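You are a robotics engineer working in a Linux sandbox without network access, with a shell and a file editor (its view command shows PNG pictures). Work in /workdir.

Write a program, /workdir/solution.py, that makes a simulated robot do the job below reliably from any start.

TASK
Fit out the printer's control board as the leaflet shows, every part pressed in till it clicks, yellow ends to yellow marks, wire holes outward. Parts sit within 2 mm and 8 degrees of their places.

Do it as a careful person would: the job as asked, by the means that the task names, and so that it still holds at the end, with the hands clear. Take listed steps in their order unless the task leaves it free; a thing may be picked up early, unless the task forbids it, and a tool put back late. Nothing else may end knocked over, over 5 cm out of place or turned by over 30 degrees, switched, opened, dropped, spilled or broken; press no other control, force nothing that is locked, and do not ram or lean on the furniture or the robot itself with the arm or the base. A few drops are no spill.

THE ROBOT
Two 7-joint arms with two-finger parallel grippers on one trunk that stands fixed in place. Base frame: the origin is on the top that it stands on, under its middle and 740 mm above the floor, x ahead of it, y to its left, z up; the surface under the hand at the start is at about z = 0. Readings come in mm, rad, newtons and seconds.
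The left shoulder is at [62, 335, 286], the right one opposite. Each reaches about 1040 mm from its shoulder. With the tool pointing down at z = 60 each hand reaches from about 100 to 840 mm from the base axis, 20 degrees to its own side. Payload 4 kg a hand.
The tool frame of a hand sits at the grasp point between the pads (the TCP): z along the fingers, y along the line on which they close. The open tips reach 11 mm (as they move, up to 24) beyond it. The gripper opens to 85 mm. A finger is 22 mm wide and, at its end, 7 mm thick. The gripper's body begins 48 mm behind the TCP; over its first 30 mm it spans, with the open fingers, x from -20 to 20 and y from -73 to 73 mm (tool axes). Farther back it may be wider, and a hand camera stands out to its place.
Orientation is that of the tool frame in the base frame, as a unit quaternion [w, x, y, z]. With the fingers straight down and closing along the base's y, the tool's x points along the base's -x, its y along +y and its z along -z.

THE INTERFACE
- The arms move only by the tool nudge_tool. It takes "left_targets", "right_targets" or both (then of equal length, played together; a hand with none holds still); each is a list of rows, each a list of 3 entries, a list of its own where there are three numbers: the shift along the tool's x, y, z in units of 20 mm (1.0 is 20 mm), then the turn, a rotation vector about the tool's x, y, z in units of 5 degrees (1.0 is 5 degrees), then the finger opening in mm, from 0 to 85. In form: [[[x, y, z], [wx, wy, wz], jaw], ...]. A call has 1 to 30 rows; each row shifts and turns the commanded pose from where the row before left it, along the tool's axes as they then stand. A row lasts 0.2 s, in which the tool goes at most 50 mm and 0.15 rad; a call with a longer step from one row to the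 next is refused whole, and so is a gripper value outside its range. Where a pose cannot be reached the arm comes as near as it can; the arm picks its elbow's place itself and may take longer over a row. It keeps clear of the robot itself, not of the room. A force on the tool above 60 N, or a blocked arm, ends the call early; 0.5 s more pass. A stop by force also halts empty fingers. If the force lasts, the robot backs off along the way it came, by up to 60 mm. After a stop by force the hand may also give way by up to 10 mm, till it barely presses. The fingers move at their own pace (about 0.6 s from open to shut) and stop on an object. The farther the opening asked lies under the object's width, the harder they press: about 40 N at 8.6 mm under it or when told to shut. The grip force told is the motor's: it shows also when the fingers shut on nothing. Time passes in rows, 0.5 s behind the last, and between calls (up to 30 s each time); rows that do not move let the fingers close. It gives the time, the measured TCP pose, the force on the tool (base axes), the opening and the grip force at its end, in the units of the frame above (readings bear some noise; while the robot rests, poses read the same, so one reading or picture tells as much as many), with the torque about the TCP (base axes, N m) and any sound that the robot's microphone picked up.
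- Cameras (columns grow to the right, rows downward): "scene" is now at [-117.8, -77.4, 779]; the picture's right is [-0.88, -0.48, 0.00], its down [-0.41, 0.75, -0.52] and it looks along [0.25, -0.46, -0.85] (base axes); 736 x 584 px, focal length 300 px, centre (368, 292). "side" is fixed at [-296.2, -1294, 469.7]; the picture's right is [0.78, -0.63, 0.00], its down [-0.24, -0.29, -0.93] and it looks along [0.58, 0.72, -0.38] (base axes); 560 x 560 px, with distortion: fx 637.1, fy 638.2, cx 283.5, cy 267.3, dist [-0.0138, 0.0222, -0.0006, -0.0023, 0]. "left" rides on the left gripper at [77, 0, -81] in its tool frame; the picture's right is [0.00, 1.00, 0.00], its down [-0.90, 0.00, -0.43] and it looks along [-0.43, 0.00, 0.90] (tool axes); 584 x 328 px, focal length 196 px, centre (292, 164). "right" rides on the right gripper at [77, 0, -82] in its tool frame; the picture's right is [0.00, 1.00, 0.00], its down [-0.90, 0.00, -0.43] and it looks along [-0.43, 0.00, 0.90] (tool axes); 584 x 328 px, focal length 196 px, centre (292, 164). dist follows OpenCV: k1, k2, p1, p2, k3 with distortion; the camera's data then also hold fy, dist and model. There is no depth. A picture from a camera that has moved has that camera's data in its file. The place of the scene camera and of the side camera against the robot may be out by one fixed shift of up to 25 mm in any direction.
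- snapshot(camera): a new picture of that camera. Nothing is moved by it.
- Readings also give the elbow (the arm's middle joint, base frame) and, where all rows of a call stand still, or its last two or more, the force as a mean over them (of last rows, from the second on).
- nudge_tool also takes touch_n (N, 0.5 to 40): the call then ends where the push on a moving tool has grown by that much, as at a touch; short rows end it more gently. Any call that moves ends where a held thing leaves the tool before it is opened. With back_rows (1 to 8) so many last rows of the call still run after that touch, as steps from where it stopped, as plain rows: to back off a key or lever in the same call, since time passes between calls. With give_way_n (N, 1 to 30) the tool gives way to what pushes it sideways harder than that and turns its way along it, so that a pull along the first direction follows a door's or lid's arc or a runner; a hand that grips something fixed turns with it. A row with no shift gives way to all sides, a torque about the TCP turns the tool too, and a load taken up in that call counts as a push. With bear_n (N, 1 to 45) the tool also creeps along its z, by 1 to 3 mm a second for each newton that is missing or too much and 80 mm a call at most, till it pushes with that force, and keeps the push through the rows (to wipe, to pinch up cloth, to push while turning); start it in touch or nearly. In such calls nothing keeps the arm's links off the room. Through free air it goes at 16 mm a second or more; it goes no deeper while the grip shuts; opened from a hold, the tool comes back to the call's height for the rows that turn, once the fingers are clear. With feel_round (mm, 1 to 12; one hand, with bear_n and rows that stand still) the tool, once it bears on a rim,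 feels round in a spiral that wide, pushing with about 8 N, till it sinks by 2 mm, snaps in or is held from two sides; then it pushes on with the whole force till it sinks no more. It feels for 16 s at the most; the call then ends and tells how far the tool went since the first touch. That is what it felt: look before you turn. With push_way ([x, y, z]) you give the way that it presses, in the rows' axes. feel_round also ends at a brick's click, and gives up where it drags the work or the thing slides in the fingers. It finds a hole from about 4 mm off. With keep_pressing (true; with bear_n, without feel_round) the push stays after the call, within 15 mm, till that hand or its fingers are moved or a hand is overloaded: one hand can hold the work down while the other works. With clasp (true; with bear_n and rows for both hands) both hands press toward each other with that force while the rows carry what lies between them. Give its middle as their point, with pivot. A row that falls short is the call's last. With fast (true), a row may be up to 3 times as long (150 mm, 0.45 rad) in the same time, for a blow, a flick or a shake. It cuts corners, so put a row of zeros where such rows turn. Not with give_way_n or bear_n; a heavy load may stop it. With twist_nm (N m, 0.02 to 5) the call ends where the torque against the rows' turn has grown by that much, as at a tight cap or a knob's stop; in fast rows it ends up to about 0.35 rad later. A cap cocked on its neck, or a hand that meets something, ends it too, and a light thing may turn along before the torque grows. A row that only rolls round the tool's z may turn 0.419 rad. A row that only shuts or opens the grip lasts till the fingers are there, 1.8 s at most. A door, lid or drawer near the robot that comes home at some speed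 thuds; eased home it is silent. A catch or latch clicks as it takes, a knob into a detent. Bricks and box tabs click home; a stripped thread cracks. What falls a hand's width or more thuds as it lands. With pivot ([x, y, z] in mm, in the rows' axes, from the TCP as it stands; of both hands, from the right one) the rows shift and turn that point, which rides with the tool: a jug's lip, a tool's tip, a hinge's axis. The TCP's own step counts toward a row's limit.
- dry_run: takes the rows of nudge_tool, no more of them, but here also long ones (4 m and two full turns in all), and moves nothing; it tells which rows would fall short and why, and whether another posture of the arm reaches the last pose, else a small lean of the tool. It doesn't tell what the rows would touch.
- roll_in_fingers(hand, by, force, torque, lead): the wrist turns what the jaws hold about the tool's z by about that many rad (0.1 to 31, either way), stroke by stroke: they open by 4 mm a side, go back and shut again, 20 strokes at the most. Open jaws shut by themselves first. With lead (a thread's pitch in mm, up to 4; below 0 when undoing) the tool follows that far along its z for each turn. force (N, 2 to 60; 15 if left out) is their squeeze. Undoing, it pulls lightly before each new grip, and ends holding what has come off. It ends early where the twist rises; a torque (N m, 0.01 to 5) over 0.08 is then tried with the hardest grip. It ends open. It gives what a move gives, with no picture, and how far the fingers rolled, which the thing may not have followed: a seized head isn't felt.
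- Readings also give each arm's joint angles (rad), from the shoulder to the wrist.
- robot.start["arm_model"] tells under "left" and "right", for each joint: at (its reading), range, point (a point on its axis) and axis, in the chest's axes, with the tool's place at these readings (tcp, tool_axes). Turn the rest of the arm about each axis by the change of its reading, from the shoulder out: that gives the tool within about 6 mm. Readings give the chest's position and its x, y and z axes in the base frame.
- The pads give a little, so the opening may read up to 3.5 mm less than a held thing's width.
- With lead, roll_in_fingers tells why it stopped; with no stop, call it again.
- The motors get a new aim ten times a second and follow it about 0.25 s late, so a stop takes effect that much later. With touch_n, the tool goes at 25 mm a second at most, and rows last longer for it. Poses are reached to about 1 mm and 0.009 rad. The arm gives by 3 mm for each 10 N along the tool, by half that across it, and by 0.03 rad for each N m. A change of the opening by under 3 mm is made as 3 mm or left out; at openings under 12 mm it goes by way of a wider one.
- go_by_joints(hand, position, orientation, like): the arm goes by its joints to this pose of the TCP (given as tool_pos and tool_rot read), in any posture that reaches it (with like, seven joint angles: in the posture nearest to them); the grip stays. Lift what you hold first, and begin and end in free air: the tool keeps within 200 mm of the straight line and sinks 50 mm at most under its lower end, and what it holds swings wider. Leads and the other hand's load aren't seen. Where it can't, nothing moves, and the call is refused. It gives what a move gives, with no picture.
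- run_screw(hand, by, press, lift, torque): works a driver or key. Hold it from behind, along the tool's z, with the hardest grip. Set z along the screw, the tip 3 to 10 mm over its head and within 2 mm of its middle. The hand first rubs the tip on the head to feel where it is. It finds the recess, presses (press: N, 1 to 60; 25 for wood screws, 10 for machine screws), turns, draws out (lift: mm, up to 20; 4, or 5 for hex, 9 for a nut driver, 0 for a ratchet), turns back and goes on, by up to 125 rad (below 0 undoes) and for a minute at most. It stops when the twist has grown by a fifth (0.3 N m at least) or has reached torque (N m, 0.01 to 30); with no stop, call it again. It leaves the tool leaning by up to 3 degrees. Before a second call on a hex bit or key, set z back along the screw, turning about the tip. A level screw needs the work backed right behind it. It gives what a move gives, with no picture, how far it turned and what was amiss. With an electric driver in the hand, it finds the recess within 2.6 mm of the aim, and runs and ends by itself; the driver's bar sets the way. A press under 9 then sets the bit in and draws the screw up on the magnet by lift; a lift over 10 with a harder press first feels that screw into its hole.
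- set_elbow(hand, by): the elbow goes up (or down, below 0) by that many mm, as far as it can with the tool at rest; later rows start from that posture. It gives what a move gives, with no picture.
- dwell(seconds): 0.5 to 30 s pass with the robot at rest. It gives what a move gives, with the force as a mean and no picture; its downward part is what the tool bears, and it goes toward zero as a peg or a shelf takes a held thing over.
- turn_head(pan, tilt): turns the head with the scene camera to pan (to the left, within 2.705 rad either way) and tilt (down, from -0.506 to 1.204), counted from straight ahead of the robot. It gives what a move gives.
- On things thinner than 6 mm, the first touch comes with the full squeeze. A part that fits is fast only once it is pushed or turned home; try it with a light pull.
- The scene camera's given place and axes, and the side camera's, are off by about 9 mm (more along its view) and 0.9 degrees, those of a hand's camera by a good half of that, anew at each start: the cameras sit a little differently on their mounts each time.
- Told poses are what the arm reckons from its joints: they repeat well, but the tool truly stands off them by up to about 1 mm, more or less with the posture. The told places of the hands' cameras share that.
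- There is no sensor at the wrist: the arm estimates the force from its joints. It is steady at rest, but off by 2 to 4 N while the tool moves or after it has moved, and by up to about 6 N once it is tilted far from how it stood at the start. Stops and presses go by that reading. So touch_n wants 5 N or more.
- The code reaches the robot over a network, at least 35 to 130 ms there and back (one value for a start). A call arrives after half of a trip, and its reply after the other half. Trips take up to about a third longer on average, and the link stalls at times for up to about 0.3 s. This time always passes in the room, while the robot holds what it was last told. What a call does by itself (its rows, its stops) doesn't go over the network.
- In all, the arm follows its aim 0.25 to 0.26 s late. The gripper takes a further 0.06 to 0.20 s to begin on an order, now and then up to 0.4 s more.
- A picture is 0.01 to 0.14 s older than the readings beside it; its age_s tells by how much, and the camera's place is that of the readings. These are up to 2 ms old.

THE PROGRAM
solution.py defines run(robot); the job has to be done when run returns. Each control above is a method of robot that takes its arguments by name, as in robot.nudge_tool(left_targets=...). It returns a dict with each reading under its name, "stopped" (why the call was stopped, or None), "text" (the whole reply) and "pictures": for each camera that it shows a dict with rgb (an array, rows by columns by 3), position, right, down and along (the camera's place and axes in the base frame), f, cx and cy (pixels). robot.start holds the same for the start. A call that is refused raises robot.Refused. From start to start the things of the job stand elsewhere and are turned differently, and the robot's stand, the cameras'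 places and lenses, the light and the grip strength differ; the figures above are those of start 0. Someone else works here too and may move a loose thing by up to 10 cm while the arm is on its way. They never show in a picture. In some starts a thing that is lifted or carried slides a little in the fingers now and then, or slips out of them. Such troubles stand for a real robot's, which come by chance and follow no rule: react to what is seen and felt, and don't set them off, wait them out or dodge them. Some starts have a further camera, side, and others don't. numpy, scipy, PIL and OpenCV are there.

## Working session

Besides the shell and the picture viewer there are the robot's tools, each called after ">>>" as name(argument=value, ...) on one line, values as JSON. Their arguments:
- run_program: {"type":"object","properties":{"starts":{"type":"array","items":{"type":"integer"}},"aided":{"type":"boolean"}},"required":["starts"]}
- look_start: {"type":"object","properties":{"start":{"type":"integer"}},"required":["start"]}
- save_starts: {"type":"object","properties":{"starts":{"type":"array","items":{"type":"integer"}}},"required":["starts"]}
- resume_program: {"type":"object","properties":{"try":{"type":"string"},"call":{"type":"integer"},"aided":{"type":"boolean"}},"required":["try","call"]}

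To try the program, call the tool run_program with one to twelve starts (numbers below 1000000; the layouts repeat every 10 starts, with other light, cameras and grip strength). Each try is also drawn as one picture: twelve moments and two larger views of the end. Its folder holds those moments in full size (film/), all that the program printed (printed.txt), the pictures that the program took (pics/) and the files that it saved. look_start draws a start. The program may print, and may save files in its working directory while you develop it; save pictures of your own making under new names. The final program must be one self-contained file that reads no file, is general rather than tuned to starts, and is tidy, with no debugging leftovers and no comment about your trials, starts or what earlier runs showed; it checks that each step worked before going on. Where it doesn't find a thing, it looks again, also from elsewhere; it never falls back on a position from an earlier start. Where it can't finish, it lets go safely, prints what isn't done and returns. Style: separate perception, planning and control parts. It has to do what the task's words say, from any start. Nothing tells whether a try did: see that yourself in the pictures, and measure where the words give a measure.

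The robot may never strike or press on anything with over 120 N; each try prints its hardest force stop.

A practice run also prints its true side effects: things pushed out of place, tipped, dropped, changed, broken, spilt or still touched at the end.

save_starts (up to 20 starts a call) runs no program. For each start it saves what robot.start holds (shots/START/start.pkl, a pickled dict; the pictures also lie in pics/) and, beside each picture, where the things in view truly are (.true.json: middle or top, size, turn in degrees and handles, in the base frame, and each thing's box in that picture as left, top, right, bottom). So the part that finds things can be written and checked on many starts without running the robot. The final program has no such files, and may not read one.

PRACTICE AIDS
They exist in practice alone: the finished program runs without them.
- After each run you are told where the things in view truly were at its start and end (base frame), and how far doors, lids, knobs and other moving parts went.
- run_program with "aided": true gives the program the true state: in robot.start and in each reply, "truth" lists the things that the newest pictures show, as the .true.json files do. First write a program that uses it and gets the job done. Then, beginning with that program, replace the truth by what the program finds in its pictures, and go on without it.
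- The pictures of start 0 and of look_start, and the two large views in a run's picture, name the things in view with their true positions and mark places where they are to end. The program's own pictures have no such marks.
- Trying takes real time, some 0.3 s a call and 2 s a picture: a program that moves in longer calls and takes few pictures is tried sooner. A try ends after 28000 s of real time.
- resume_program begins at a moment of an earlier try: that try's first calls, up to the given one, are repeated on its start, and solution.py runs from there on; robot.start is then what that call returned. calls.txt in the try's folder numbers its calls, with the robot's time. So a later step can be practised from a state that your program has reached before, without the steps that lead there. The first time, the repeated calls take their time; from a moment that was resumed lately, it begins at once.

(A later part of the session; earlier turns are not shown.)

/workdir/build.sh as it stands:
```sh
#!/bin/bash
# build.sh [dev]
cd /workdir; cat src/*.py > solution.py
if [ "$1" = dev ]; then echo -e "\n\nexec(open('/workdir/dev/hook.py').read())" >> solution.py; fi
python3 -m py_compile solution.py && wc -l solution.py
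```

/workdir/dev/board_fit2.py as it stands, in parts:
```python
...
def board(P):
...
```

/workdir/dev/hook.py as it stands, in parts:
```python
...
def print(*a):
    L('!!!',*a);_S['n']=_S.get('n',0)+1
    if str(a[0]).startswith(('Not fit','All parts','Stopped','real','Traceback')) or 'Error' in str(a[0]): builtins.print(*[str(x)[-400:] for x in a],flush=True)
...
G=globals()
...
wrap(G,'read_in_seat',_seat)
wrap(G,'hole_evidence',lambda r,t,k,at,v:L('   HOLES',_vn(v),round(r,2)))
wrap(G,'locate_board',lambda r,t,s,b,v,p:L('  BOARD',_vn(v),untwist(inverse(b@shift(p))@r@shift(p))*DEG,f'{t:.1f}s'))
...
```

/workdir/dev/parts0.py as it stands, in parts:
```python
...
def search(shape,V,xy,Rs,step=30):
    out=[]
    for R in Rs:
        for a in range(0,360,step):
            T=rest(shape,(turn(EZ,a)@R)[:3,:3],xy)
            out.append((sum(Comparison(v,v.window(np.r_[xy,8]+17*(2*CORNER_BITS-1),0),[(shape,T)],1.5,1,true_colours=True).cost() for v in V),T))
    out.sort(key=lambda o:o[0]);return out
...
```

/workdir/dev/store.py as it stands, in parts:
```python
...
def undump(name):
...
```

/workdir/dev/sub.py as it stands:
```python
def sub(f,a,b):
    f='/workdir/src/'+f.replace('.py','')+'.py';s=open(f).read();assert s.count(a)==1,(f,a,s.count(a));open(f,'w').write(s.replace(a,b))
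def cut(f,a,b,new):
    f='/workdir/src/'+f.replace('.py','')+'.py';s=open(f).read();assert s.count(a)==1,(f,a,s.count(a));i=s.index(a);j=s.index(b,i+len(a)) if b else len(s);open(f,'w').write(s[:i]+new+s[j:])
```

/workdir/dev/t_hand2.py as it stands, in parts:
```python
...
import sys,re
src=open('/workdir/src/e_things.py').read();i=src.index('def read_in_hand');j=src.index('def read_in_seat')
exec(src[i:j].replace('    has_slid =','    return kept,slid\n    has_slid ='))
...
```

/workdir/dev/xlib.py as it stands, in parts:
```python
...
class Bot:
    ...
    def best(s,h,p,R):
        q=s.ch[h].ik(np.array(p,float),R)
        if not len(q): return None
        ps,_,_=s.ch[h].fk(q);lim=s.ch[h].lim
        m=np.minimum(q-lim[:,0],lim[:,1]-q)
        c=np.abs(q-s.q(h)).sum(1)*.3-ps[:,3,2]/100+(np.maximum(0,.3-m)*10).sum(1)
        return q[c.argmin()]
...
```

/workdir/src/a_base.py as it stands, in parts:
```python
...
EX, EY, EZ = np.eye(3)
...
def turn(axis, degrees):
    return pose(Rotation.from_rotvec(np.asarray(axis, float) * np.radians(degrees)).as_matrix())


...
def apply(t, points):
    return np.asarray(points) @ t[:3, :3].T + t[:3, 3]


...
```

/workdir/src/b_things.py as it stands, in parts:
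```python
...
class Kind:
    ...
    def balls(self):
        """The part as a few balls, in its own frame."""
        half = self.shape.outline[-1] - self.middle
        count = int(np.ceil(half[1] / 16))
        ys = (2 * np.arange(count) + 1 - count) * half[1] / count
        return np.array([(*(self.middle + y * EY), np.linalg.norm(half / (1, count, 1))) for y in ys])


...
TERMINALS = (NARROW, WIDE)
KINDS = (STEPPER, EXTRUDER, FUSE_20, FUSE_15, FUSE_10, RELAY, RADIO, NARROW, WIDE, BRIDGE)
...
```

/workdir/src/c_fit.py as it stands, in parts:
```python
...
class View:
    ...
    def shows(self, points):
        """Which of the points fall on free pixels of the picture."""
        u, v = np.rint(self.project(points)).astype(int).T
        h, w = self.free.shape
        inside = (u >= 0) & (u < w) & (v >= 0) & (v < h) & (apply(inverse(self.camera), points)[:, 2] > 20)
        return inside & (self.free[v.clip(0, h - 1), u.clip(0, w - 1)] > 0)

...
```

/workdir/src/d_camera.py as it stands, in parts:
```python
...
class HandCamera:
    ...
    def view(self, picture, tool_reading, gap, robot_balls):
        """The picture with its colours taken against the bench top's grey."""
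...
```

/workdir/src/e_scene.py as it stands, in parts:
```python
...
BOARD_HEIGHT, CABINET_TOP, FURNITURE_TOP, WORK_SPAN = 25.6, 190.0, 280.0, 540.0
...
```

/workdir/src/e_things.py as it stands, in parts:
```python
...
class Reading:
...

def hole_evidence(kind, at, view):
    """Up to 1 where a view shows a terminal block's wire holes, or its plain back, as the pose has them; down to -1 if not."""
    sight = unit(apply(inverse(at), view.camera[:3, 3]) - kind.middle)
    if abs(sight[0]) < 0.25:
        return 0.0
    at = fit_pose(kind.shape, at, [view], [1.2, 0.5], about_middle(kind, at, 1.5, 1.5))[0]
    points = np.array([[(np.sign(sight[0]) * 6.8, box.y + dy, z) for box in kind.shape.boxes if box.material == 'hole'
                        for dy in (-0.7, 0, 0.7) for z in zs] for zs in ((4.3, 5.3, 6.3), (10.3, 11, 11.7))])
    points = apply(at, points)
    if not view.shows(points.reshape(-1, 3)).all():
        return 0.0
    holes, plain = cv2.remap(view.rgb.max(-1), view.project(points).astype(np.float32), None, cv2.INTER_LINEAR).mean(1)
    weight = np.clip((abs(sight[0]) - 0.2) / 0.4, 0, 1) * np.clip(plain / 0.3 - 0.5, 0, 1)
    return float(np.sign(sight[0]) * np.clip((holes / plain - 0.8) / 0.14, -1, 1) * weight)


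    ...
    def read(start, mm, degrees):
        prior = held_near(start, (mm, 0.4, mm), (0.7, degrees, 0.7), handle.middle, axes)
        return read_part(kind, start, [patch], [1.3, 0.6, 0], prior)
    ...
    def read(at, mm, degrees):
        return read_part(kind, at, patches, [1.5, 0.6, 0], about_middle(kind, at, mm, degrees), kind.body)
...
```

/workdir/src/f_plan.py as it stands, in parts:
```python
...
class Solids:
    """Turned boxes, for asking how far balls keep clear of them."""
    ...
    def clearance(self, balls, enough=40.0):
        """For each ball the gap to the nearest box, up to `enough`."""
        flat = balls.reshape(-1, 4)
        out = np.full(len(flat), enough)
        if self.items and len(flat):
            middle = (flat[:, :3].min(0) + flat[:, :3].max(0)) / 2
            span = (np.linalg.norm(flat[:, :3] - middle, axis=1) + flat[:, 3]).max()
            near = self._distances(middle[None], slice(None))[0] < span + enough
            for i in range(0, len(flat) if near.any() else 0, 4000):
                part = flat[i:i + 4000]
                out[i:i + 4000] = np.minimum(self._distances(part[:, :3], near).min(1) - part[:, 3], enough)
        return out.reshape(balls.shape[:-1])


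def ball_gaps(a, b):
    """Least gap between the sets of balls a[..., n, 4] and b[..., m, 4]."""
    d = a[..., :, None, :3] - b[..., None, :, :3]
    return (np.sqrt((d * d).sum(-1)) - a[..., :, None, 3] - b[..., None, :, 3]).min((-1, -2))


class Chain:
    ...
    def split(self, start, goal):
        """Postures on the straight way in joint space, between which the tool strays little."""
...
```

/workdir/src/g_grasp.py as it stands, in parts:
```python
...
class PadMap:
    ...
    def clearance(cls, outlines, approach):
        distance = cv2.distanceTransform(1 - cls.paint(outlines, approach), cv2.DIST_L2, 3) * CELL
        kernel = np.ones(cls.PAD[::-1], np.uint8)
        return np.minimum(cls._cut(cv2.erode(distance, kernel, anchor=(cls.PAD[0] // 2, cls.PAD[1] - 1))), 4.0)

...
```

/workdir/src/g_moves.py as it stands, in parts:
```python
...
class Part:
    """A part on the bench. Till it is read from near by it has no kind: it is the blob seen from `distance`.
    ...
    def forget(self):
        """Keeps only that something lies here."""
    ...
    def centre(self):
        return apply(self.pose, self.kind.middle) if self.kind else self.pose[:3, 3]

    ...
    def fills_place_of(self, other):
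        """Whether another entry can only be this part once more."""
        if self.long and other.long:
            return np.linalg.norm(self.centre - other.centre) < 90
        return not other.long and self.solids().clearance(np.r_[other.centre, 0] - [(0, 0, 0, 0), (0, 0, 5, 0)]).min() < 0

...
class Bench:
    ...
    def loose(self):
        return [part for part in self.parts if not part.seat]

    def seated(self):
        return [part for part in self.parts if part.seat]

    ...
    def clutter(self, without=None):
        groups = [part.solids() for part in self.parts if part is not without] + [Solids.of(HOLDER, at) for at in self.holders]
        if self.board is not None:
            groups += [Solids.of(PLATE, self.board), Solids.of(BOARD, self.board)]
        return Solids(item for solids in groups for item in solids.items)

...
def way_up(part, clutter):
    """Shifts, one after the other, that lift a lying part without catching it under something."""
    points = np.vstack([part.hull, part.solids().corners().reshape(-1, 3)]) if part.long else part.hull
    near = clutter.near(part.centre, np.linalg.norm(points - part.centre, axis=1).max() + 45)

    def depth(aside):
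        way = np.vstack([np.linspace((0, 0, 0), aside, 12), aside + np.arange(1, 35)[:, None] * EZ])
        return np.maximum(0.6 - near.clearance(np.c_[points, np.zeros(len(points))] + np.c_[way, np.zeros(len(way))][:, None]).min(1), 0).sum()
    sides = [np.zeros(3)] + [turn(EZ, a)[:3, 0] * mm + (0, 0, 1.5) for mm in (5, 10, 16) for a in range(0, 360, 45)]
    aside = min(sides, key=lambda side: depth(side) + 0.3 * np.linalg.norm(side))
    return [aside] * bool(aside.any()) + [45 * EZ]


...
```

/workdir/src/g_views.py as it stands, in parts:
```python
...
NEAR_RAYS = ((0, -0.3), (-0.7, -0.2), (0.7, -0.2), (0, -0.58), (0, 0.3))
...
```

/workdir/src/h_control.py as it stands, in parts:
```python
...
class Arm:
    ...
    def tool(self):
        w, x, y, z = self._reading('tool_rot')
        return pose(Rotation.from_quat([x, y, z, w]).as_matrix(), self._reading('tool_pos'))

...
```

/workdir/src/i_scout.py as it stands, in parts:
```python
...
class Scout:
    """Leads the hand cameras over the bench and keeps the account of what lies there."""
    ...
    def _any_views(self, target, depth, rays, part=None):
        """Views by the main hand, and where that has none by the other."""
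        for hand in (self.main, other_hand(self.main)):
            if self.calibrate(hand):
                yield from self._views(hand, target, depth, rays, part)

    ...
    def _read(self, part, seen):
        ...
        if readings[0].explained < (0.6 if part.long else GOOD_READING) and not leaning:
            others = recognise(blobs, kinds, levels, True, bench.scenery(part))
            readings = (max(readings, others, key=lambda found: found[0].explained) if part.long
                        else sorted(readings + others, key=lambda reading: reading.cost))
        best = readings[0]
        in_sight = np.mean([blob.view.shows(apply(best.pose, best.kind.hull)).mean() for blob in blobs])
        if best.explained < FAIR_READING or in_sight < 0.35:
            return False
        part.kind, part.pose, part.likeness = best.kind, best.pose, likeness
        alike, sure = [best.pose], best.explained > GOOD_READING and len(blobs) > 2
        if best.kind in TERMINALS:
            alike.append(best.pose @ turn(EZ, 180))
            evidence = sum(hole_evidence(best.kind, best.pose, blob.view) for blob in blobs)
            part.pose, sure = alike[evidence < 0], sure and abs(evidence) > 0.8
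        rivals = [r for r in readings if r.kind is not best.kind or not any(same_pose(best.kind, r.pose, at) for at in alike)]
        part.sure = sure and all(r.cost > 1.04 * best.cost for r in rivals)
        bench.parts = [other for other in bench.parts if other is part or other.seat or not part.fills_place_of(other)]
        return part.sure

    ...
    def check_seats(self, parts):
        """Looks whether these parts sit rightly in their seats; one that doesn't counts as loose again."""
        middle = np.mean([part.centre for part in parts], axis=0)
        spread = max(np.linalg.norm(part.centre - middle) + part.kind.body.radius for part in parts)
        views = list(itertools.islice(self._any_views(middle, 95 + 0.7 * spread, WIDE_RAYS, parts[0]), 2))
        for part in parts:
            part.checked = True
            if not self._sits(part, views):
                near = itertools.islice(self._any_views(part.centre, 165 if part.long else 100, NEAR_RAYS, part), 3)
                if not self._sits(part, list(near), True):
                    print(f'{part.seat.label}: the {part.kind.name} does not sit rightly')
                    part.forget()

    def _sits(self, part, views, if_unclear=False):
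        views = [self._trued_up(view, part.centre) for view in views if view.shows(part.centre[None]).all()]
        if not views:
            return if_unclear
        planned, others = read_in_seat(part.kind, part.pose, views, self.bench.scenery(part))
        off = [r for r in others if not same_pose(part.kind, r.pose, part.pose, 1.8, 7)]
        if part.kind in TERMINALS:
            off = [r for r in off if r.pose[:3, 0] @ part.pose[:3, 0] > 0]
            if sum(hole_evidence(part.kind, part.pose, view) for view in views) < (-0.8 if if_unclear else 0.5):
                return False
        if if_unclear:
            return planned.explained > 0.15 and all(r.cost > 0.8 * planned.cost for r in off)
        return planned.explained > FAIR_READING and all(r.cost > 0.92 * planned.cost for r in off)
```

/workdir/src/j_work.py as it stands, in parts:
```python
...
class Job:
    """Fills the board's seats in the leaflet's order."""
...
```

```bash
cd /workdir && cat > /tmp/e1.py <<'EOF'
exec(open('/workdir/dev/sub.py').read())
sub('e_things','''def hole_evidence(kind, at, view):
    """Up to 1 where a view shows a terminal block's wire holes, or its plain back, as the pose has them; down to -1 if not."""
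''','''def hole_evidence(kind, at, view, clutter):
    """Up to 1 where a view shows a terminal block's wire holes, or its plain back, as the pose has them; down to -1 if not."""
''')
sub('e_things','''    if not view.shows(points.reshape(-1, 3)).all():
        return 0.0
''','''    if not view.shows(points.reshape(-1, 3)).all() or clutter.hides(points.reshape(-1, 3), view.camera[:3, 3]):
        return 0.0
''')
sub('f_plan','''        return out.reshape(balls.shape[:-1])

''','''        return out.reshape(balls.shape[:-1])

    def hides(self, points, eye):
        """Whether a box stands between the eye and any of the points, or nearly."""
        sights = points + np.linspace(0.03, 0.8, 60)[:, None, None] * (eye - points)
        return bool(self.clearance(np.pad(sights, ((0, 0), (0, 0), (0, 1))), 2).min() < 1.2)

''')
sub('i_scout','''        part.kind, part.pose, part.likeness = best.kind, best.pose, likeness
''','''        part.kind, part.pose, part.likeness = best.kind, best.pose, likeness
        bench.parts = [other for other in bench.parts if other is part or other.seat or not part.fills_place_of(other)]
''')
sub('i_scout','''            evidence = sum(hole_evidence(best.kind, best.pose, blob.view) for blob in blobs)
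''','''            evidence = sum(hole_evidence(best.kind, best.pose, blob.view, bench.clutter(part)) for blob in blobs)
''')
sub('i_scout','''        part.sure = sure and all(r.cost > 1.04 * best.cost for r in rivals)
        bench.parts = [other for other in bench.parts if other is part or other.seat or not part.fills_place_of(other)]
''','''        part.sure = sure and all(r.cost > 1.04 * best.cost for r in rivals)
''')
sub('i_scout','''            if sum(hole_evidence(part.kind, part.pose, view) for view in views) < (-0.8 if if_unclear else 0.5):
''','''            evidence = sum(hole_evidence(part.kind, part.pose, view, self.bench.clutter(part)) for view in views)
            if evidence < (-0.8 if if_unclear else 0.5):
''')
sub('i_scout','''                near = itertools.islice(self._any_views(part.centre, 165 if part.long else 100, NEAR_RAYS, part), 3)
                if not self._sits(part, list(near), True):
                    print(f'{part.seat.label}: the {part.kind.name} does not sit rightly')
                    part.forget()
''','''                near = list(itertools.islice(self._any_views(part.centre, 165 if part.long else 100, NEAR_RAYS, part), 3))
                if not self._sits(part, near, True):
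                    print(f'{part.seat.label}: the {part.kind.name} does not sit rightly')
                    self._unseat(part, near)

    def _unseat(self, part, views):
        """Counts a part as loose. Its pose stays known if it merely stands the wrong way round in its socket."""
        part.pose = part.pose @ turn(EZ, 180)
        if self._sits(part, views):
            part.seat, part.sure = None, True
        else:
            part.forget()
''')
sub('g_moves','''    """Shifts, one after the other, that lift a lying part without catching it under something."""
''','''    """Shifts, one after the other, that lift a lying part without catching it under something."""
    if part.centre[2] > BOARD_HEIGHT and not part.long:
        return [45 * EZ]
''')
EOF
python3 /tmp/e1.py && sed -i "s/wrap(G,'hole_evidence',lambda r,t,k,at,v:/wrap(G,'hole_evidence',lambda r,t,k,at,v,c:/" dev/hook.py && grep -n "BOARD_HEIGHT =" src/*.py
cat > dev/t_hole2.py <<'EOF'
from load import *
import sys,re
from multiprocessing import Pool
# hole evidence in confirm / hand views, and in readings, with the occlusion test
def one(a):
    d,f,plan=a
    A,R=undump(f)
    P=undump(plan) if plan else None
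    if 'conf' in f:
        kind,at,v,sc=A
        if kind not in TERMINALS or not P: return None
        bench,part=P[0],P[3]
        e=hole_evidence(kind,R.pose,v,bench.clutter(part));e0=hole_evidence(kind,R.pose,v,Solids())
        return f.split('runs/')[1],'conf',round(R.explained,2),round(e,2),round(e0,2)
    if 'hand' in f:
        kind,h,held,v=A
        if kind not in TERMINALS: return None
        e=hole_evidence(kind,v.tool@R.pose,v,Solids())
        return f.split('runs/')[1],'hand',round(R.explained,2),round(e,2),round(e,2)
F=[]
for r in sys.argv[1:]:
  for d in sorted(glob.glob(f'/workdir/runs/{int(r):03d}_*')):
    plan=None;term=False
    for l in open(d+'/log.txt'):
        if l.startswith(' MOVE d'): plan=f'{d}/{l.split()[1]}.pkl';term='terminal' in l
        if (l.startswith('  CONF') or l.startswith('  HAND')) and term: F.append((d,f'{d}/{l.split()[1]}.pkl',plan))
with Pool(2) as p: O=[o for o in p.map(one,F,1) if o]
print(len(O))
for o in O:
    if min(o[3:])<-.1: print(o)
for k in('conf','hand'):
    E=np.array([o[3] for o in O if o[1]==k]);print(k,len(E),np.histogram(E,[-1.1,-.8,-.4,-.01,.01,.4,.8,1.1])[0])
EOF
time dev/py dev/t_hole2.py 38 37 36 2>&1 | tail -60
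```

```text
244
conf 171 [ 0  0  1 94  2  2 72]
hand 73 [ 0  0  0 69  0  1  3]
real	0m3.474s
user	0m5.127s
sys	0m0.567s
```

```bash
cd /workdir && grep -n "BOARD_HEIGHT" src/*.py | head -3; cat >> dev/t_hole2.py <<'EOF'
for o in O:
    if '038_start88' in o[0]: print(o)
EOF
dev/py dev/t_hole2.py 38 | tail -32; W=200 dev/lg 38.88 1125 1330 | grep -E "REC|CONF|HAND|MOVE|HOLES|!!!"
```

```text
src/e_scene.py:10:BOARD_HEIGHT, CABINET_TOP, FURNITURE_TOP, WORK_SPAN = 25.6, 190.0, 280.0, 540.0
src/e_scene.py:83:    green, white = votes(views, is_board_green, BOARD_HEIGHT), votes(views, is_white, BOARD_HEIGHT)
src/e_scene.py:91:        best = max(best, (score[cell], shift(GRID[cell] + BOARD_HEIGHT * EZ) @ turn(EZ, yaw)), key=lambda b: b[0])
hand 73 [ 0  0  0 69  0  1  3]
('038_start88/d107_conf.pkl', 'conf', np.float32(0.8), 0.0, 0.0)
('038_start88/d108_conf.pkl', 'conf', np.float32(0.7), 0.0, 0.0)
('038_start88/d109_hand.pkl', 'hand', np.float32(0.89), 0.0, 0.0)
('038_start88/d110_conf.pkl', 'conf', np.float32(0.85), 0.0, 0.0)
('038_start88/d112_conf.pkl', 'conf', np.float32(0.71), 0.0, 0.0)
('038_start88/d113_conf.pkl', 'conf', np.float32(0.37), 0.0, 0.0)
('038_start88/d114_hand.pkl', 'hand', np.float32(0.85), 0.0, 0.0)
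('038_start88/d119_conf.pkl', 'conf', np.float32(0.85), 0.0, 0.0)
('038_start88/d120_conf.pkl', 'conf', np.float32(0.58), 0.0, 0.0)
('038_start88/d123_conf.pkl', 'conf', np.float32(0.6), 0.0, 0.0)
('038_start88/d126_conf.pkl', 'conf', np.float32(0.77), 0.0, 0.0)
('038_start88/d127_conf.pkl', 'conf', np.float32(0.6), 0.0, 0.0)
('038_start88/d128_hand.pkl', 'hand', np.float32(0.9), 0.0, 0.0)
('038_start88/d129_conf.pkl', 'conf', np.float32(0.73), 0.0, 0.0)
('038_start88/d131_conf.pkl', 'conf', np.float32(0.72), 0.0, 0.0)
('038_start88/d132_conf.pkl', 'conf', np.float32(0.24), 0.0, 0.0)
('038_start88/d133_hand.pkl', 'hand', np.float32(0.84), 0.0, 0.0)
('038_start88/d134_conf.pkl', 'conf', np.float32(0.7), 0.0, 0.0)
('038_start88/d136_conf.pkl', 'conf', np.float32(0.69), 0.0, 0.0)
('038_start88/d137_conf.pkl', 'conf', np.float32(0.38), 0.0, 0.0)
('038_start88/d138_hand.pkl', 'hand', np.float32(0.82), 0.0, 0.0)
('038_start88/d139_conf.pkl', 'conf', np.float32(0.67), 0.0, 0.0)
('038_start88/d141_conf.pkl', 'conf', np.float32(0.81), 0.0, 0.0)
('038_start88/d142_conf.pkl', 'conf', np.float32(0.75), 0.0, 0.0)
('038_start88/d143_hand.pkl', 'hand', np.float32(0.94), 0.0, 0.0)
('038_start88/d145_conf.pkl', 'conf', np.float32(0.8), 1.0, 1.0)
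('038_start88/d146_conf.pkl', 'conf', np.float32(0.84), 1.0, 1.0)
('038_start88/d147_hand.pkl', 'hand', np.float32(0.9), 0.0, 0.0)
('038_start88/d150_conf.pkl', 'conf', np.float32(0.71), 0.65, 0.65)
('038_start88/d151_conf.pkl', 'conf', np.float32(0.84), 0.36, 0.36)
('038_start88/d152_hand.pkl', 'hand', np.float32(0.78), 0.41, 0.41)
 REC d121_rec [157, 158, 159] lean [155.9 -267.5 6.] up [-0. -1. -0.] [('narrow t', 0.75, 2966), ('narrow t', 0.74, 2975), ('narrow t', 0.67, 3162)] 4.6s TRUE narrow terminal block d[1.1 -0.5 0.] yaw-
 HOLES 157 0.0
 HOLES 158 0.0
 HOLES 159 1.0
 MOVE d122_plan HOT END narrow terminal block [155.9 -267.5 6.] left h0 tilt 18>18 cost 16.3 [1.5 4.] [380.8 -118.9] 1.5s pad [6.6 0. 29.7]
 CONF d123_conf 160 [0.8 -0.6 0.] 0.3deg expl 0.60 TRUE narrow terminal block d[0.3 0.1 0.] yaw-97.0 tilt90
!!! HOT END: the fingers did not get round the narrow terminal block
 REC d124_rec [161, 162, 163] lean [156.3 -267.4 6.] up [-0. -1. 0.] [('narrow t', 0.77, 2397), ('narrow t', 0.76, 2405), ('narrow t', 0.69, 2591)] 4.8s TRUE narrow terminal block d[0.7 -0.6 0.] yaw-9
 HOLES 161 0.0
 HOLES 162 0.0
 HOLES 163 1.0
 MOVE d125_plan HOT END narrow terminal block [156.3 -267.4 6.] left h0 tilt 18>18 cost 16.0 [1.5 4.] [380.8 -118.9] 1.5s pad [-6.2 0. 29.7]
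 CONF d126_conf 164 [0.6 -1.1 0.] 0.1deg expl 0.77 TRUE narrow terminal block d[0.1 0.4 -0.] yaw-97.0 tilt90
 CONF d127_conf 165 [0.2 -0.2 0.] 0.1deg expl 0.60 TRUE narrow terminal block d[-0.1 0.6 -0.] yaw-97.0 tilt90
 HAND d128_hand 166 [-0.5 -0. -0.3 0.1 -0. -0.2] expl 0.90 0.2s TRUE narrow terminal block d[-0.5 -0.8 0.6] yaw50.0 tilt90
 CONF d129_conf 167 [-0.1 -0.1 0.] 0.1deg expl 0.73 TRUE narrow terminal block d[0. -0.5 -0.1] yaw106.0 tilt90
 MOVE d130_plan HOT END narrow terminal block [380. -116.5 6.1] right h0 tilt 26>64 cost 13.0 [2.2 2.4] [380. -116.] 0.9s pad [-3.8 -0. 26.1]
 CONF d131_conf 168 [-0.6 -0.9 -0.] 0.9deg expl 0.72 TRUE narrow terminal block d[0.6 0.4 -0.1] yaw106.0 tilt90
 CONF d132_conf 169 [-0.7 0.9 -0.] 0.0deg expl 0.24 TRUE narrow terminal block d[1.3 -0.4 -0.1] yaw106.0 tilt90
 HAND d133_hand 170 [0.6 0.3 0.5 0.2 -0. 0.1] expl 0.84 0.2s TRUE narrow terminal block d[0.1 0.6 2.1] yaw-75.0 tilt179
 CONF d134_conf 171 [-1. 1.1 -0.] 0.3deg expl 0.70 
 MOVE d135_plan HOT END narrow terminal block [378.8 -115.7 11.] right h0 tilt 24>66 cost 7.8 [2.4 2.2] [65.1 -140.8] 1.4s pad [-5. -0. 25.3]
 CONF d136_conf 172 [0.5 0. -0.] 0.8deg expl 0.69 
 CONF d137_conf 173 [-0.6 1.1 -0.] 0.1deg expl 0.38 
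 HAND d138_hand 174 [0.7 0.2 0.8 0.1 0.2 0.] expl 0.82 0.2s TRUE narrow terminal block d[0.6 -0.1 1.2] yaw147.0 tilt89
 CONF d139_conf 175 [0.1 0.5 0.] 0.3deg expl 0.67 TRUE narrow terminal block d[-0.3 -0.5 -0.1] yaw-166.0 tilt90
 MOVE d140_plan HOT END narrow terminal block [69.3 -139.5 6.1] right h0 tilt 42>48 cost 1.8 [2.2 4.] SEAT 0.1s pad [-5. 0. 22.9]
 CONF d141_conf 176 [-0.8 -0. 0.] 0.4deg expl 0.81 TRUE narrow terminal block d[0.5 -0.4 -0.1] yaw-166.0 tilt90
 CONF d142_conf 177 [-0.5 0.1 -0.] 0.2deg expl 0.75 TRUE narrow terminal block d[1. -0.6 -0.1] yaw-166.0 tilt90
 HAND d143_hand 178 [-0.5 0.3 -0.1 -0. -0.5 0.1] expl 0.94 0.2s TRUE narrow terminal block d[-0.1 -0.2 -0.1] yaw55.0 tilt27
```

```bash
cd /workdir && cat > dev/t_hole3.py <<'EOF'
from load import *
import sys,re
from multiprocessing import Pool
def one(a):
    d,f,plan=a
    A,R=undump(f);r=R[0]
    if r.kind not in TERMINALS or r.explained<.4: return None
    P=undump(plan);bench=P[0]
    c=apply(r.pose,r.kind.middle)
    own=min(bench.parts,key=lambda p:np.linalg.norm(p.centre-c))
    if np.linalg.norm(own.centre-c)>8: return None
    cl=bench.clutter(own)
    return f.split('runs/')[1],[round(hole_evidence(r.kind,r.pose,b.view,cl),2) for b in A[0]],[round(hole_evidence(r.kind,r.pose,b.view,Solids()),2) for b in A[0]]
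F=[]
for r in sys.argv[1:]:
  for d in sorted(glob.glob(f'/workdir/runs/{int(r):03d}_*')):
    pend=[]
    for l in open(d+'/log.txt'):
        if l.startswith('  REC') and re.search('narrow|wide',l): pend.append(f'{d}/{l.split()[1]}.pkl')
        if l.startswith(' MOVE d'):
            F+=[(d,p,f'{d}/{l.split()[1]}.pkl') for p in pend];pend=[]
with Pool(2) as p: O=[o for o in p.map(one,F,1) if o]
print(len(O))
for o in O:
    if o[1]!=o[2]: print(o)
E=np.abs([sum(o[1]) for o in O if len(o[1])==3]);print(np.histogram(E,[0,.4,.8,1.2,1.6,2,4])[0])
for o in O:
    if min(o[1])<-.1 and max(o[1])>.1: print('mixed',o)
EOF
dev/py dev/t_hole3.py 38 37 36 34 33 | tail -40
```

```text
214
('038_start88/d121_rec.pkl', [0.0, 0.0, 0.0], [0.0, 0.0, 1.0])
('038_start88/d124_rec.pkl', [0.0, 0.0, 0.0], [0.0, 0.0, 1.0])
('034_start89/d122_rec.pkl', [0.0, 1.0, 0.0], [0.0, 1.0, 1.0])
[26 44 28 10 22 70]
```

```bash
cd /workdir && cp dev/extra_base.py dev/extra.py && cat >> dev/extra.py <<'EOF'

# ---- experiment: resume with steps <= DONE fitted
DONE=6
_cal0=Scout.calibrate
def _cal(s,hand):
    if not s.bench.seated():
        for seat in JOB.spent:
            if seat.step<=DONE: s.bench.parts.append(Part(s.bench.board@seat.pose,kind=seat.kind,seat=seat,checked=seat.step<DONE,size=np.zeros(2),likeness={k:0. for k in KINDS}))
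    first=not any(a.camera.calibrated for a in s.crew.arms.values())
    r=_cal0(s,hand)
    if first:
        for p in s.bench.seated(): p.pose=s.bench.board@p.seat.pose
    return r
Scout.calibrate=_cal
_w0=Job.work
def _w(s):
    G['JOB']=s
    _w0(s)
Job.work=_w
_j0=Job.__init__
def _j(s,robot):
    robot.start=dict(robot.start)
    robot.start['pictures']={'scene':robot.r.snapshot(camera='scene')['pictures']['scene']}
    if 'arm_model' not in robot.start: robot.start['arm_model']=pickle.load(open('/workdir/shots/0/start.pkl','rb'))['arm_model']
    _j0(s,robot)
Job.__init__=_j
EOF
./build.sh dev
```

```text
3537 solution.py
```

>>> resume_program(try="038_start88", call=1041, aided=true)

```text
start 88: the program ran to its end; ended at 2569 s after 216 calls; force stops 0; side effects: none; picture: runs/039_start88/film.png
truly, at the start (base frame, mm): stepper driver middle [355.0, -41.0, 7.0], turned 164.0 degrees; stepper driver middle [134.0, -71.0, 7.0], turned 16.0 degrees; stepper driver middle [206.0, -311.0, 11.0], turned -170.0 degrees; stepper driver middle [117.0, -147.0, 11.0], turned -22.0 degrees; extruder driver middle [112.0, -222.0, 7.0], turned -85.0 degrees; blade fuse middle [380.0, -485.0, 3.0], turned 90.0 degrees; blade fuse middle [303.0, -70.0, 11.0], turned 176.0 degrees; blade fuse middle [350.0, -167.0, 3.0], turned 79.0 degrees; wide terminal block middle [405.0, -190.0, 7.0], turned -110.0 degrees; wide terminal block middle [395.0, -340.0, 7.0], turned -104.0 degrees; narrow terminal block middle [129.0, -265.0, 6.0], turned -10.0 degrees; narrow terminal block middle [141.0, -385.0, 6.0], turned -74.0 degrees; plug-in relay middle [131.0, 171.0, 8.0], turned 29.0 degrees; radio module middle [336.0, -287.0, 8.0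], turned 90.0 degrees; fan bridge middle [307.0, -430.0, 20.0], turned -85.0 degrees; thing middle [524.0, -620.0, 83.0], turned 90.0 degrees
truly, at the end (base frame, mm): stepper driver middle [281.0, -180.0, 40.0], turned -90.0 degrees; stepper driver middle [281.0, -210.0, 40.0], turned -91.0 degrees; stepper driver middle [281.0, -150.0, 40.0], turned -90.0 degrees; stepper driver middle [281.0, -120.0, 40.0], turned -89.0 degrees; extruder driver middle [281.0, -240.0, 40.0], turned -92.0 degrees; blade fuse middle [241.0, -102.0, 38.0], turned 90.0 degrees; blade fuse middle [241.0, -126.0, 38.0], turned 90.0 degrees; blade fuse middle [241.0, -150.0, 38.0], turned 90.0 degrees; wide terminal block middle [197.0, -158.0, 39.0], turned -90.0 degrees; wide terminal block middle [197.0, -114.0, 39.0], turned -91.0 degrees; narrow terminal block middle [197.0, -242.0, 39.0], turned -90.0 degrees; narrow terminal block middle [197.0, -202.0, 39.0], turned -90.0 degrees; plug-in relay middle [239.0, -210.0, 39.0], turned -89.0 degrees; radio module middle [241.0, -250.0, 37.0], turned -90.0 degrees; fan bridge middle [281.0, -180.0, 46.0], turned 90.0 degrees; fan duct middle [305.0, 870.0, 7.0], turned -90.0 degrees
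All parts are fitted.
real 1 troubles 1233s cpu 128s sim 2569s views 48 calls 215 mem 469
```

```bash
cd /workdir; cp dev/extra_base.py dev/extra.py; n=$(grep -n '!!! HOT' runs/039_start88/log.txt | cut -d: -f1); W=190 dev/lg 39.88 $n $((n+110))
```

```text
!!! HOT END: the narrow terminal block does not sit rightly
 BOARD 15 [-0. 0.1 -0. 0. 0. -0.1] 0.4s
 BOARD 16 [0.2 -0.1 -0.1 -0. -0. 0.1] 0.3s
 BOARD 17 [-0.3 -0.1 -0.3 -0.1 0.1 0.1] 0.6s
 SEAT d007_seat narrow t [15, 16, 17] expl 0.81 [(0.3, 1.8, 1.0), (0.4, 1.5, 0.99), (0.1, 179.9, 1.22)] 0.3s TRUE narrow terminal block d[0.2 0.1 0.4] yaw90.0 tilt0
 HOLES 15 1.0
 HOLES 16 0.91
 HOLES 17 0.91
 BOARD 13 [-0.1 0.1 0.2 -0. -0.1 -0.1] 0.2s
 BOARD 14 [0.2 0.1 0.3 0. -0.1 0.1] 0.1s
 SEAT d008_seat wide ter [13, 14] expl 0.82 [(0.8, 3.1, 1.02), (1.9, 2.6, 1.11), (0.2, 179.7, 1.1)] 0.2s TRUE wide terminal block d[0.3 0.1 0.4] yaw-90.0 tilt0
 HOLES 13 0.32
 HOLES 14 0.87
 BOARD 13 [0.1 -0.1 0.6 -0.1 -0.2 -0.] 0.2s
 BOARD 14 [-0.1 -0. 0.5 -0.1 -0.1 0.1] 0.1s
 SEAT d009_seat wide ter [13, 14] expl 0.83 [(0.8, 1.9, 1.02), (2.1, 2.5, 1.15), (0.1, 180.0, 1.08)] 0.2s TRUE wide terminal block d[0.4 0.1 0.4] yaw-91.0 tilt0
 HOLES 13 0.41
 HOLES 14 0.74
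 MOVE d010_plan HOT END narrow terminal block [196.8 -202.1 38.6] left h0 tilt 0>0 cost 8.5 [4. 4.] SEAT 1.4s pad [0.2 0. 17.3]
 #62 2203 go r [516.6 -395.6 289.3] F [-1. -0.4 -0.9] g 85.1 _g<swing
 #63 2207 go r [219.8 -756.6 460.6] F [-0.2 -0.5 0.4] g 85.1 _g<swing
 #64 2208 go r [169.4 -739.9 379.6] F [-0.5 0.3 -0.4] g 85.1 _g<swing
 #66 2215 go l [641.5 383.4 482.4] F [-0.7 2.1 0.7] g 85.1 _g<swing
 #67 2221 go l [398.6 -203.3 250.7] F [0.4 2.2 -0.3] g 85.1 _g<swing
 #68 2222 go l [301.2 -180.3 128.6] F [1.1 1.9 0.2] g 85.1 _g<swing
 #69 2223 nu1 l [301.7 -180. 128.4] F [0.4 1.5 0.] g 85.1 _views<calibrate
 view 18 _views<calibrate
 #71 2229 go l [244.8 -162.1 141.7] F [-1. 0.6 -0.2] g 85.1 _g<swing
 view 19 _views<calibrate
 #73 2234 go l [226.8 -179.8 141.9] F [-1.7 1.3 -0.8] g 85.1 _g<swing
 view 20 _views<calibrate
 #75 2239 go l [244.9 -198.3 141.1] F [-0.7 1.6 -0.2] g 85.1 _g<swing
 #76 2240 nu1 l [245.1 -198.7 142.3] F [0.2 0.5 -1.6] g 85.1 _views<calibrate
 view 21 _views<calibrate
 #78 2243 go l [145.9 -195.6 149.1] F [1.9 2.5 -0.6] g 85.1 _g<swing
 #79 2246 go l [131.4 -180. 108.2] F [0.3 2. 1.4] g 85.1 _g<swing
 #80 2247 nu2 l [132.5 -179.9 57.2] F [0.6 1.2 2.3] g 85.1 _views<calibrate
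 view 22 _views<calibrate
 #82 2249 nu2 l [132.5 -179.6 107.4] F [0.6 2.8 0.3] g 85.1 _views<calibrate
 #83 2251 go l [386.7 -97.2 204.6] F [-1.1 1.2 -0.5] g 85.1 _g<swing
 #84 2256 go l [358.8 -397.5 300.7] F [0.6 2.3 1.3] g 85.1 _g<swing
 #85 2260 go l [367.2 -157.8 175.9] F [1.3 0.7 -0.7] g 85.1 _g<swing
 #86 2261 go l [301.5 -82.1 107.7] F [-0.9 0.9 -0.2] g 85.1 _g<swing
 #87 2262 nu2 l [300.2 -82.2 58.] F [0.3 1.2 -0.7] g 85.1 _views<calibrate
 view 23 _views<calibrate
 CAL d011_cal [-2.1 1.7 -2. 0.8 -0.1 -0.5] board [245.4 -180.3 25.7 -0. -0. 0.] 0.45 23.0s
 CAL d012_cal [-2. 1.8 -1.9 0.8 -0.1 -0.5] board [245.5 -180.3 25.7 -0. -0.1 0.] 0.45 17.5s
 #90 2295 nu2 l [300.1 -81.8 118.5] F [0.6 1.7 -0.2] g 25.5 _reach
 #91 2296 go l [388.3 -160. 207.9] F [-0.8 2.3 -0.6] g 25.5 _g<swing
 #92 2299 go l [503.5 -264.6 233.6] F [1. 2.8 2.1] g 25.5 _g<swing
 #93 2304 go l [196.8 -202.1 115.5] F [0. 2.4 -0.2] g 25.5 _g<swing
 #94 2305 nu1 l [196.7 -201.6 96.5] F [0.6 2.2 -1.2] g 25.5 _reach
 view 24 _confirm<_take
 CONF d013_conf 24 [0.3 0.4 -0.] 0.4deg expl 0.58 TRUE narrow terminal block d[-0.1 -0.3 0.4] yaw90.0 tilt0
 #96 2307 nu7 l [196.9 -201.7 59.9] F [0.8 1.2 0.5] g 25.5 t11 feel_along<_get_round
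 view 25 _confirm<_take
 CONF d014_conf 25 [0.4 -0.1 -0.] 0.5deg expl -0.02 TRUE narrow terminal block d[-0.5 -0.1 0.4] yaw90.0 tilt0
 #98 2309 nu3 l [197.5 -201.5 59.8] F [2. 1.2 -0.6] g 14.0 grip<_take
 #99 2311 nu5 l [197.2 -201.3 105.] F [-0.8 3.1 -0.9] g 14.0 {'heard': 'pop'} _lift<_take
 #101 2315 nu15 l [179.8 -189.5 103.8] F [0. 2.3 -0.8] g 14.0 _carry<_c
 ELBOW plan 579 was 580 now 580 tool 0.0
 #102 2318 nu12 l [90.4 -161.1 91.5] F [1. 1.4 0.7] g 14.0 _carry<_c
 ELBOW plan 573 was 570 now 570 tool 0.0
 CARRY True 115mm 180deg 0.7s [1.0, 0.8, -0.8, 1.6, 0.7, 1.0, 2.6]
 view 26 _read_hold<_check_hold
 HAND d015_hand 26 [0.2 -0.1 0.4 0. 0.4 0.2] expl 0.91 0.1s TRUE narrow terminal block d[-0.7 1.4 0.6] yaw-90.0 tilt0
 #105 2322 nu5 l [196.7 -202.6 91.9] F [-0.2 1.6 -0.4] g 14.0 _carry<_c
 ELBOW plan 502 was 540 now 540 tool 0.0
 CARRY True 114mm 1deg 1.4s [0.9, 0.9, -0.8, 1.4, 0.7, 1.1, 2.9]
 view 27 _aim<_insert
 BOARD 27 [0.7 -0.3 -0.1 0. -0. -0.1] 0.4s
 #107 2324 nu4 l [197.3 -202.9 75.3] F [-0.3 0.8 -1.] g 14.0 t11 feel_along<_aim
 view 28 _aim<_insert
 BOARD 28 [0.5 -0.3 -0.1 -0. -0. -0.1] 0.5s
 #109 2325 nu1 l [197.7 -203. 73.4] F [0.3 1.3 -0.2] g 14.0 t11 feel_along<_aim
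 #110 2326 nu1 l [197.4 -201.7 71.6] F [0.1 0.1 0.3] g 14.0 t11 _aim<_insert
 #111 2327 nu1 l [197.2 -203.1 69.5] F [0.5 0.8 0.1] g 14.0 t11 _aim<_insert
 depth -1.3 at [-0.1 -0.7 9.3 -0.2 -0. 0.1]
 #112 2328 nu4 l [197.3 -202.6 60.8] F [-1.3 0.3 12.3] g 14.0 {'bear_n': 15.0} press<press
 PRESS [0.1 0.5 -8.7] 0.5deg None None
 depth 7.4 at [0. -0.4 0.6 -0.7 -0.2 0.1]
 depth 7.4 at [0. -0.4 0.6 -0.7 -0.2 0.1]
 #113 2330 nu4 l [197.4 -202.3 59.9] F [1.3 -2. 33.5] g 14.0 {'bear_n': 34.0} {'heard': 'snap'} press<press
 PRESS [0.1 0.3 -0.9] 1.0deg snap None
 depth 8.3 at [0.3 -0.5 -0.3 -1.7 -0.5 -0.1]
 #114 2331 nu1 l [197.5 -202.6 59.9] F [0.1 0. 26.6] g 14.0 ease<_insert
 #115 2332 nu1 l [197.5 -202.7 59.9] F [1. 0.3 18.8] g 14.0 ease<_insert
 #116 2333 nu1 l [197.5 -202.8 59.9] F [0.5 0.2 14.5] g 14.0 ease<_insert
 final [0.3 -0.6 -0.3 -0.7 -0.3 -0.1] open 6.0
 #118 2336 nu5 l [197.4 -200.6 86.7] F [-0.5 1.3 -0.7] g 25.5 draw_back<_release
 #119 2337 nu2 l [196.9 -201.4 95.7] F [0.1 1.3 0.1] g 25.5 draw_back<_release
 #121 2340 go l [310.3 -232. 223.1] F [1.2 1. -1.] g 25.5 _g<swing
 #122 2343 go l [582.1 17.5 340.5] F [0.2 1.8 0.2] g 25.5 _g<swing
 #123 2347 go l [638.9 357.9 457.7] F [0.5 1.3 1.] g 25.5 _g<swing
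 #124 2350 go l [452.5 648.5 412.3] F [1. 1.1 0.2] g 25.5 _g<swing
 #125 2353 go l [169.8 739.7 379.9] F [0.6 0.6 -0.5] g 25.5 _g<swing
 #126 2357 go r [442.4 -436.2 230.3] F [-0.8 0.2 -0.4] g 85.1 _g<swing
 #127 2361 go r [280.6 -120.6 115.2] F [0.1 -1.4 -0.6] g 85.1 _g<swing
 BOARD 29 [0.1 -0.1 0.2 -0.1 -0.1 -0.] 0.2s
 BOARD 30 [0.4 -0.1 -0.1 -0. 0. 0.] 0.7s
 SEAT d016_seat stepper [29, 30] expl 0.66 [(1.7, 6.8, 0.97), (0.4, 9.5, 0.97), (0.3, 179.1, 1.81)] 0.4s TRUE stepper driver d[0.5 -0.1 0.8] yaw-89.0 tilt0
 BOARD 29 [0. -0. 0.2 -0.1 -0.1 -0.1] 0.2s
 BOARD 30 [0.4 -0.1 -0.1 0. 0. -0.1] 0.8s
```

```bash
cd /workdir
diff dev/extra.py dev/extra_base.py && ./build.sh dev
```

```text
3537 solution.py
```

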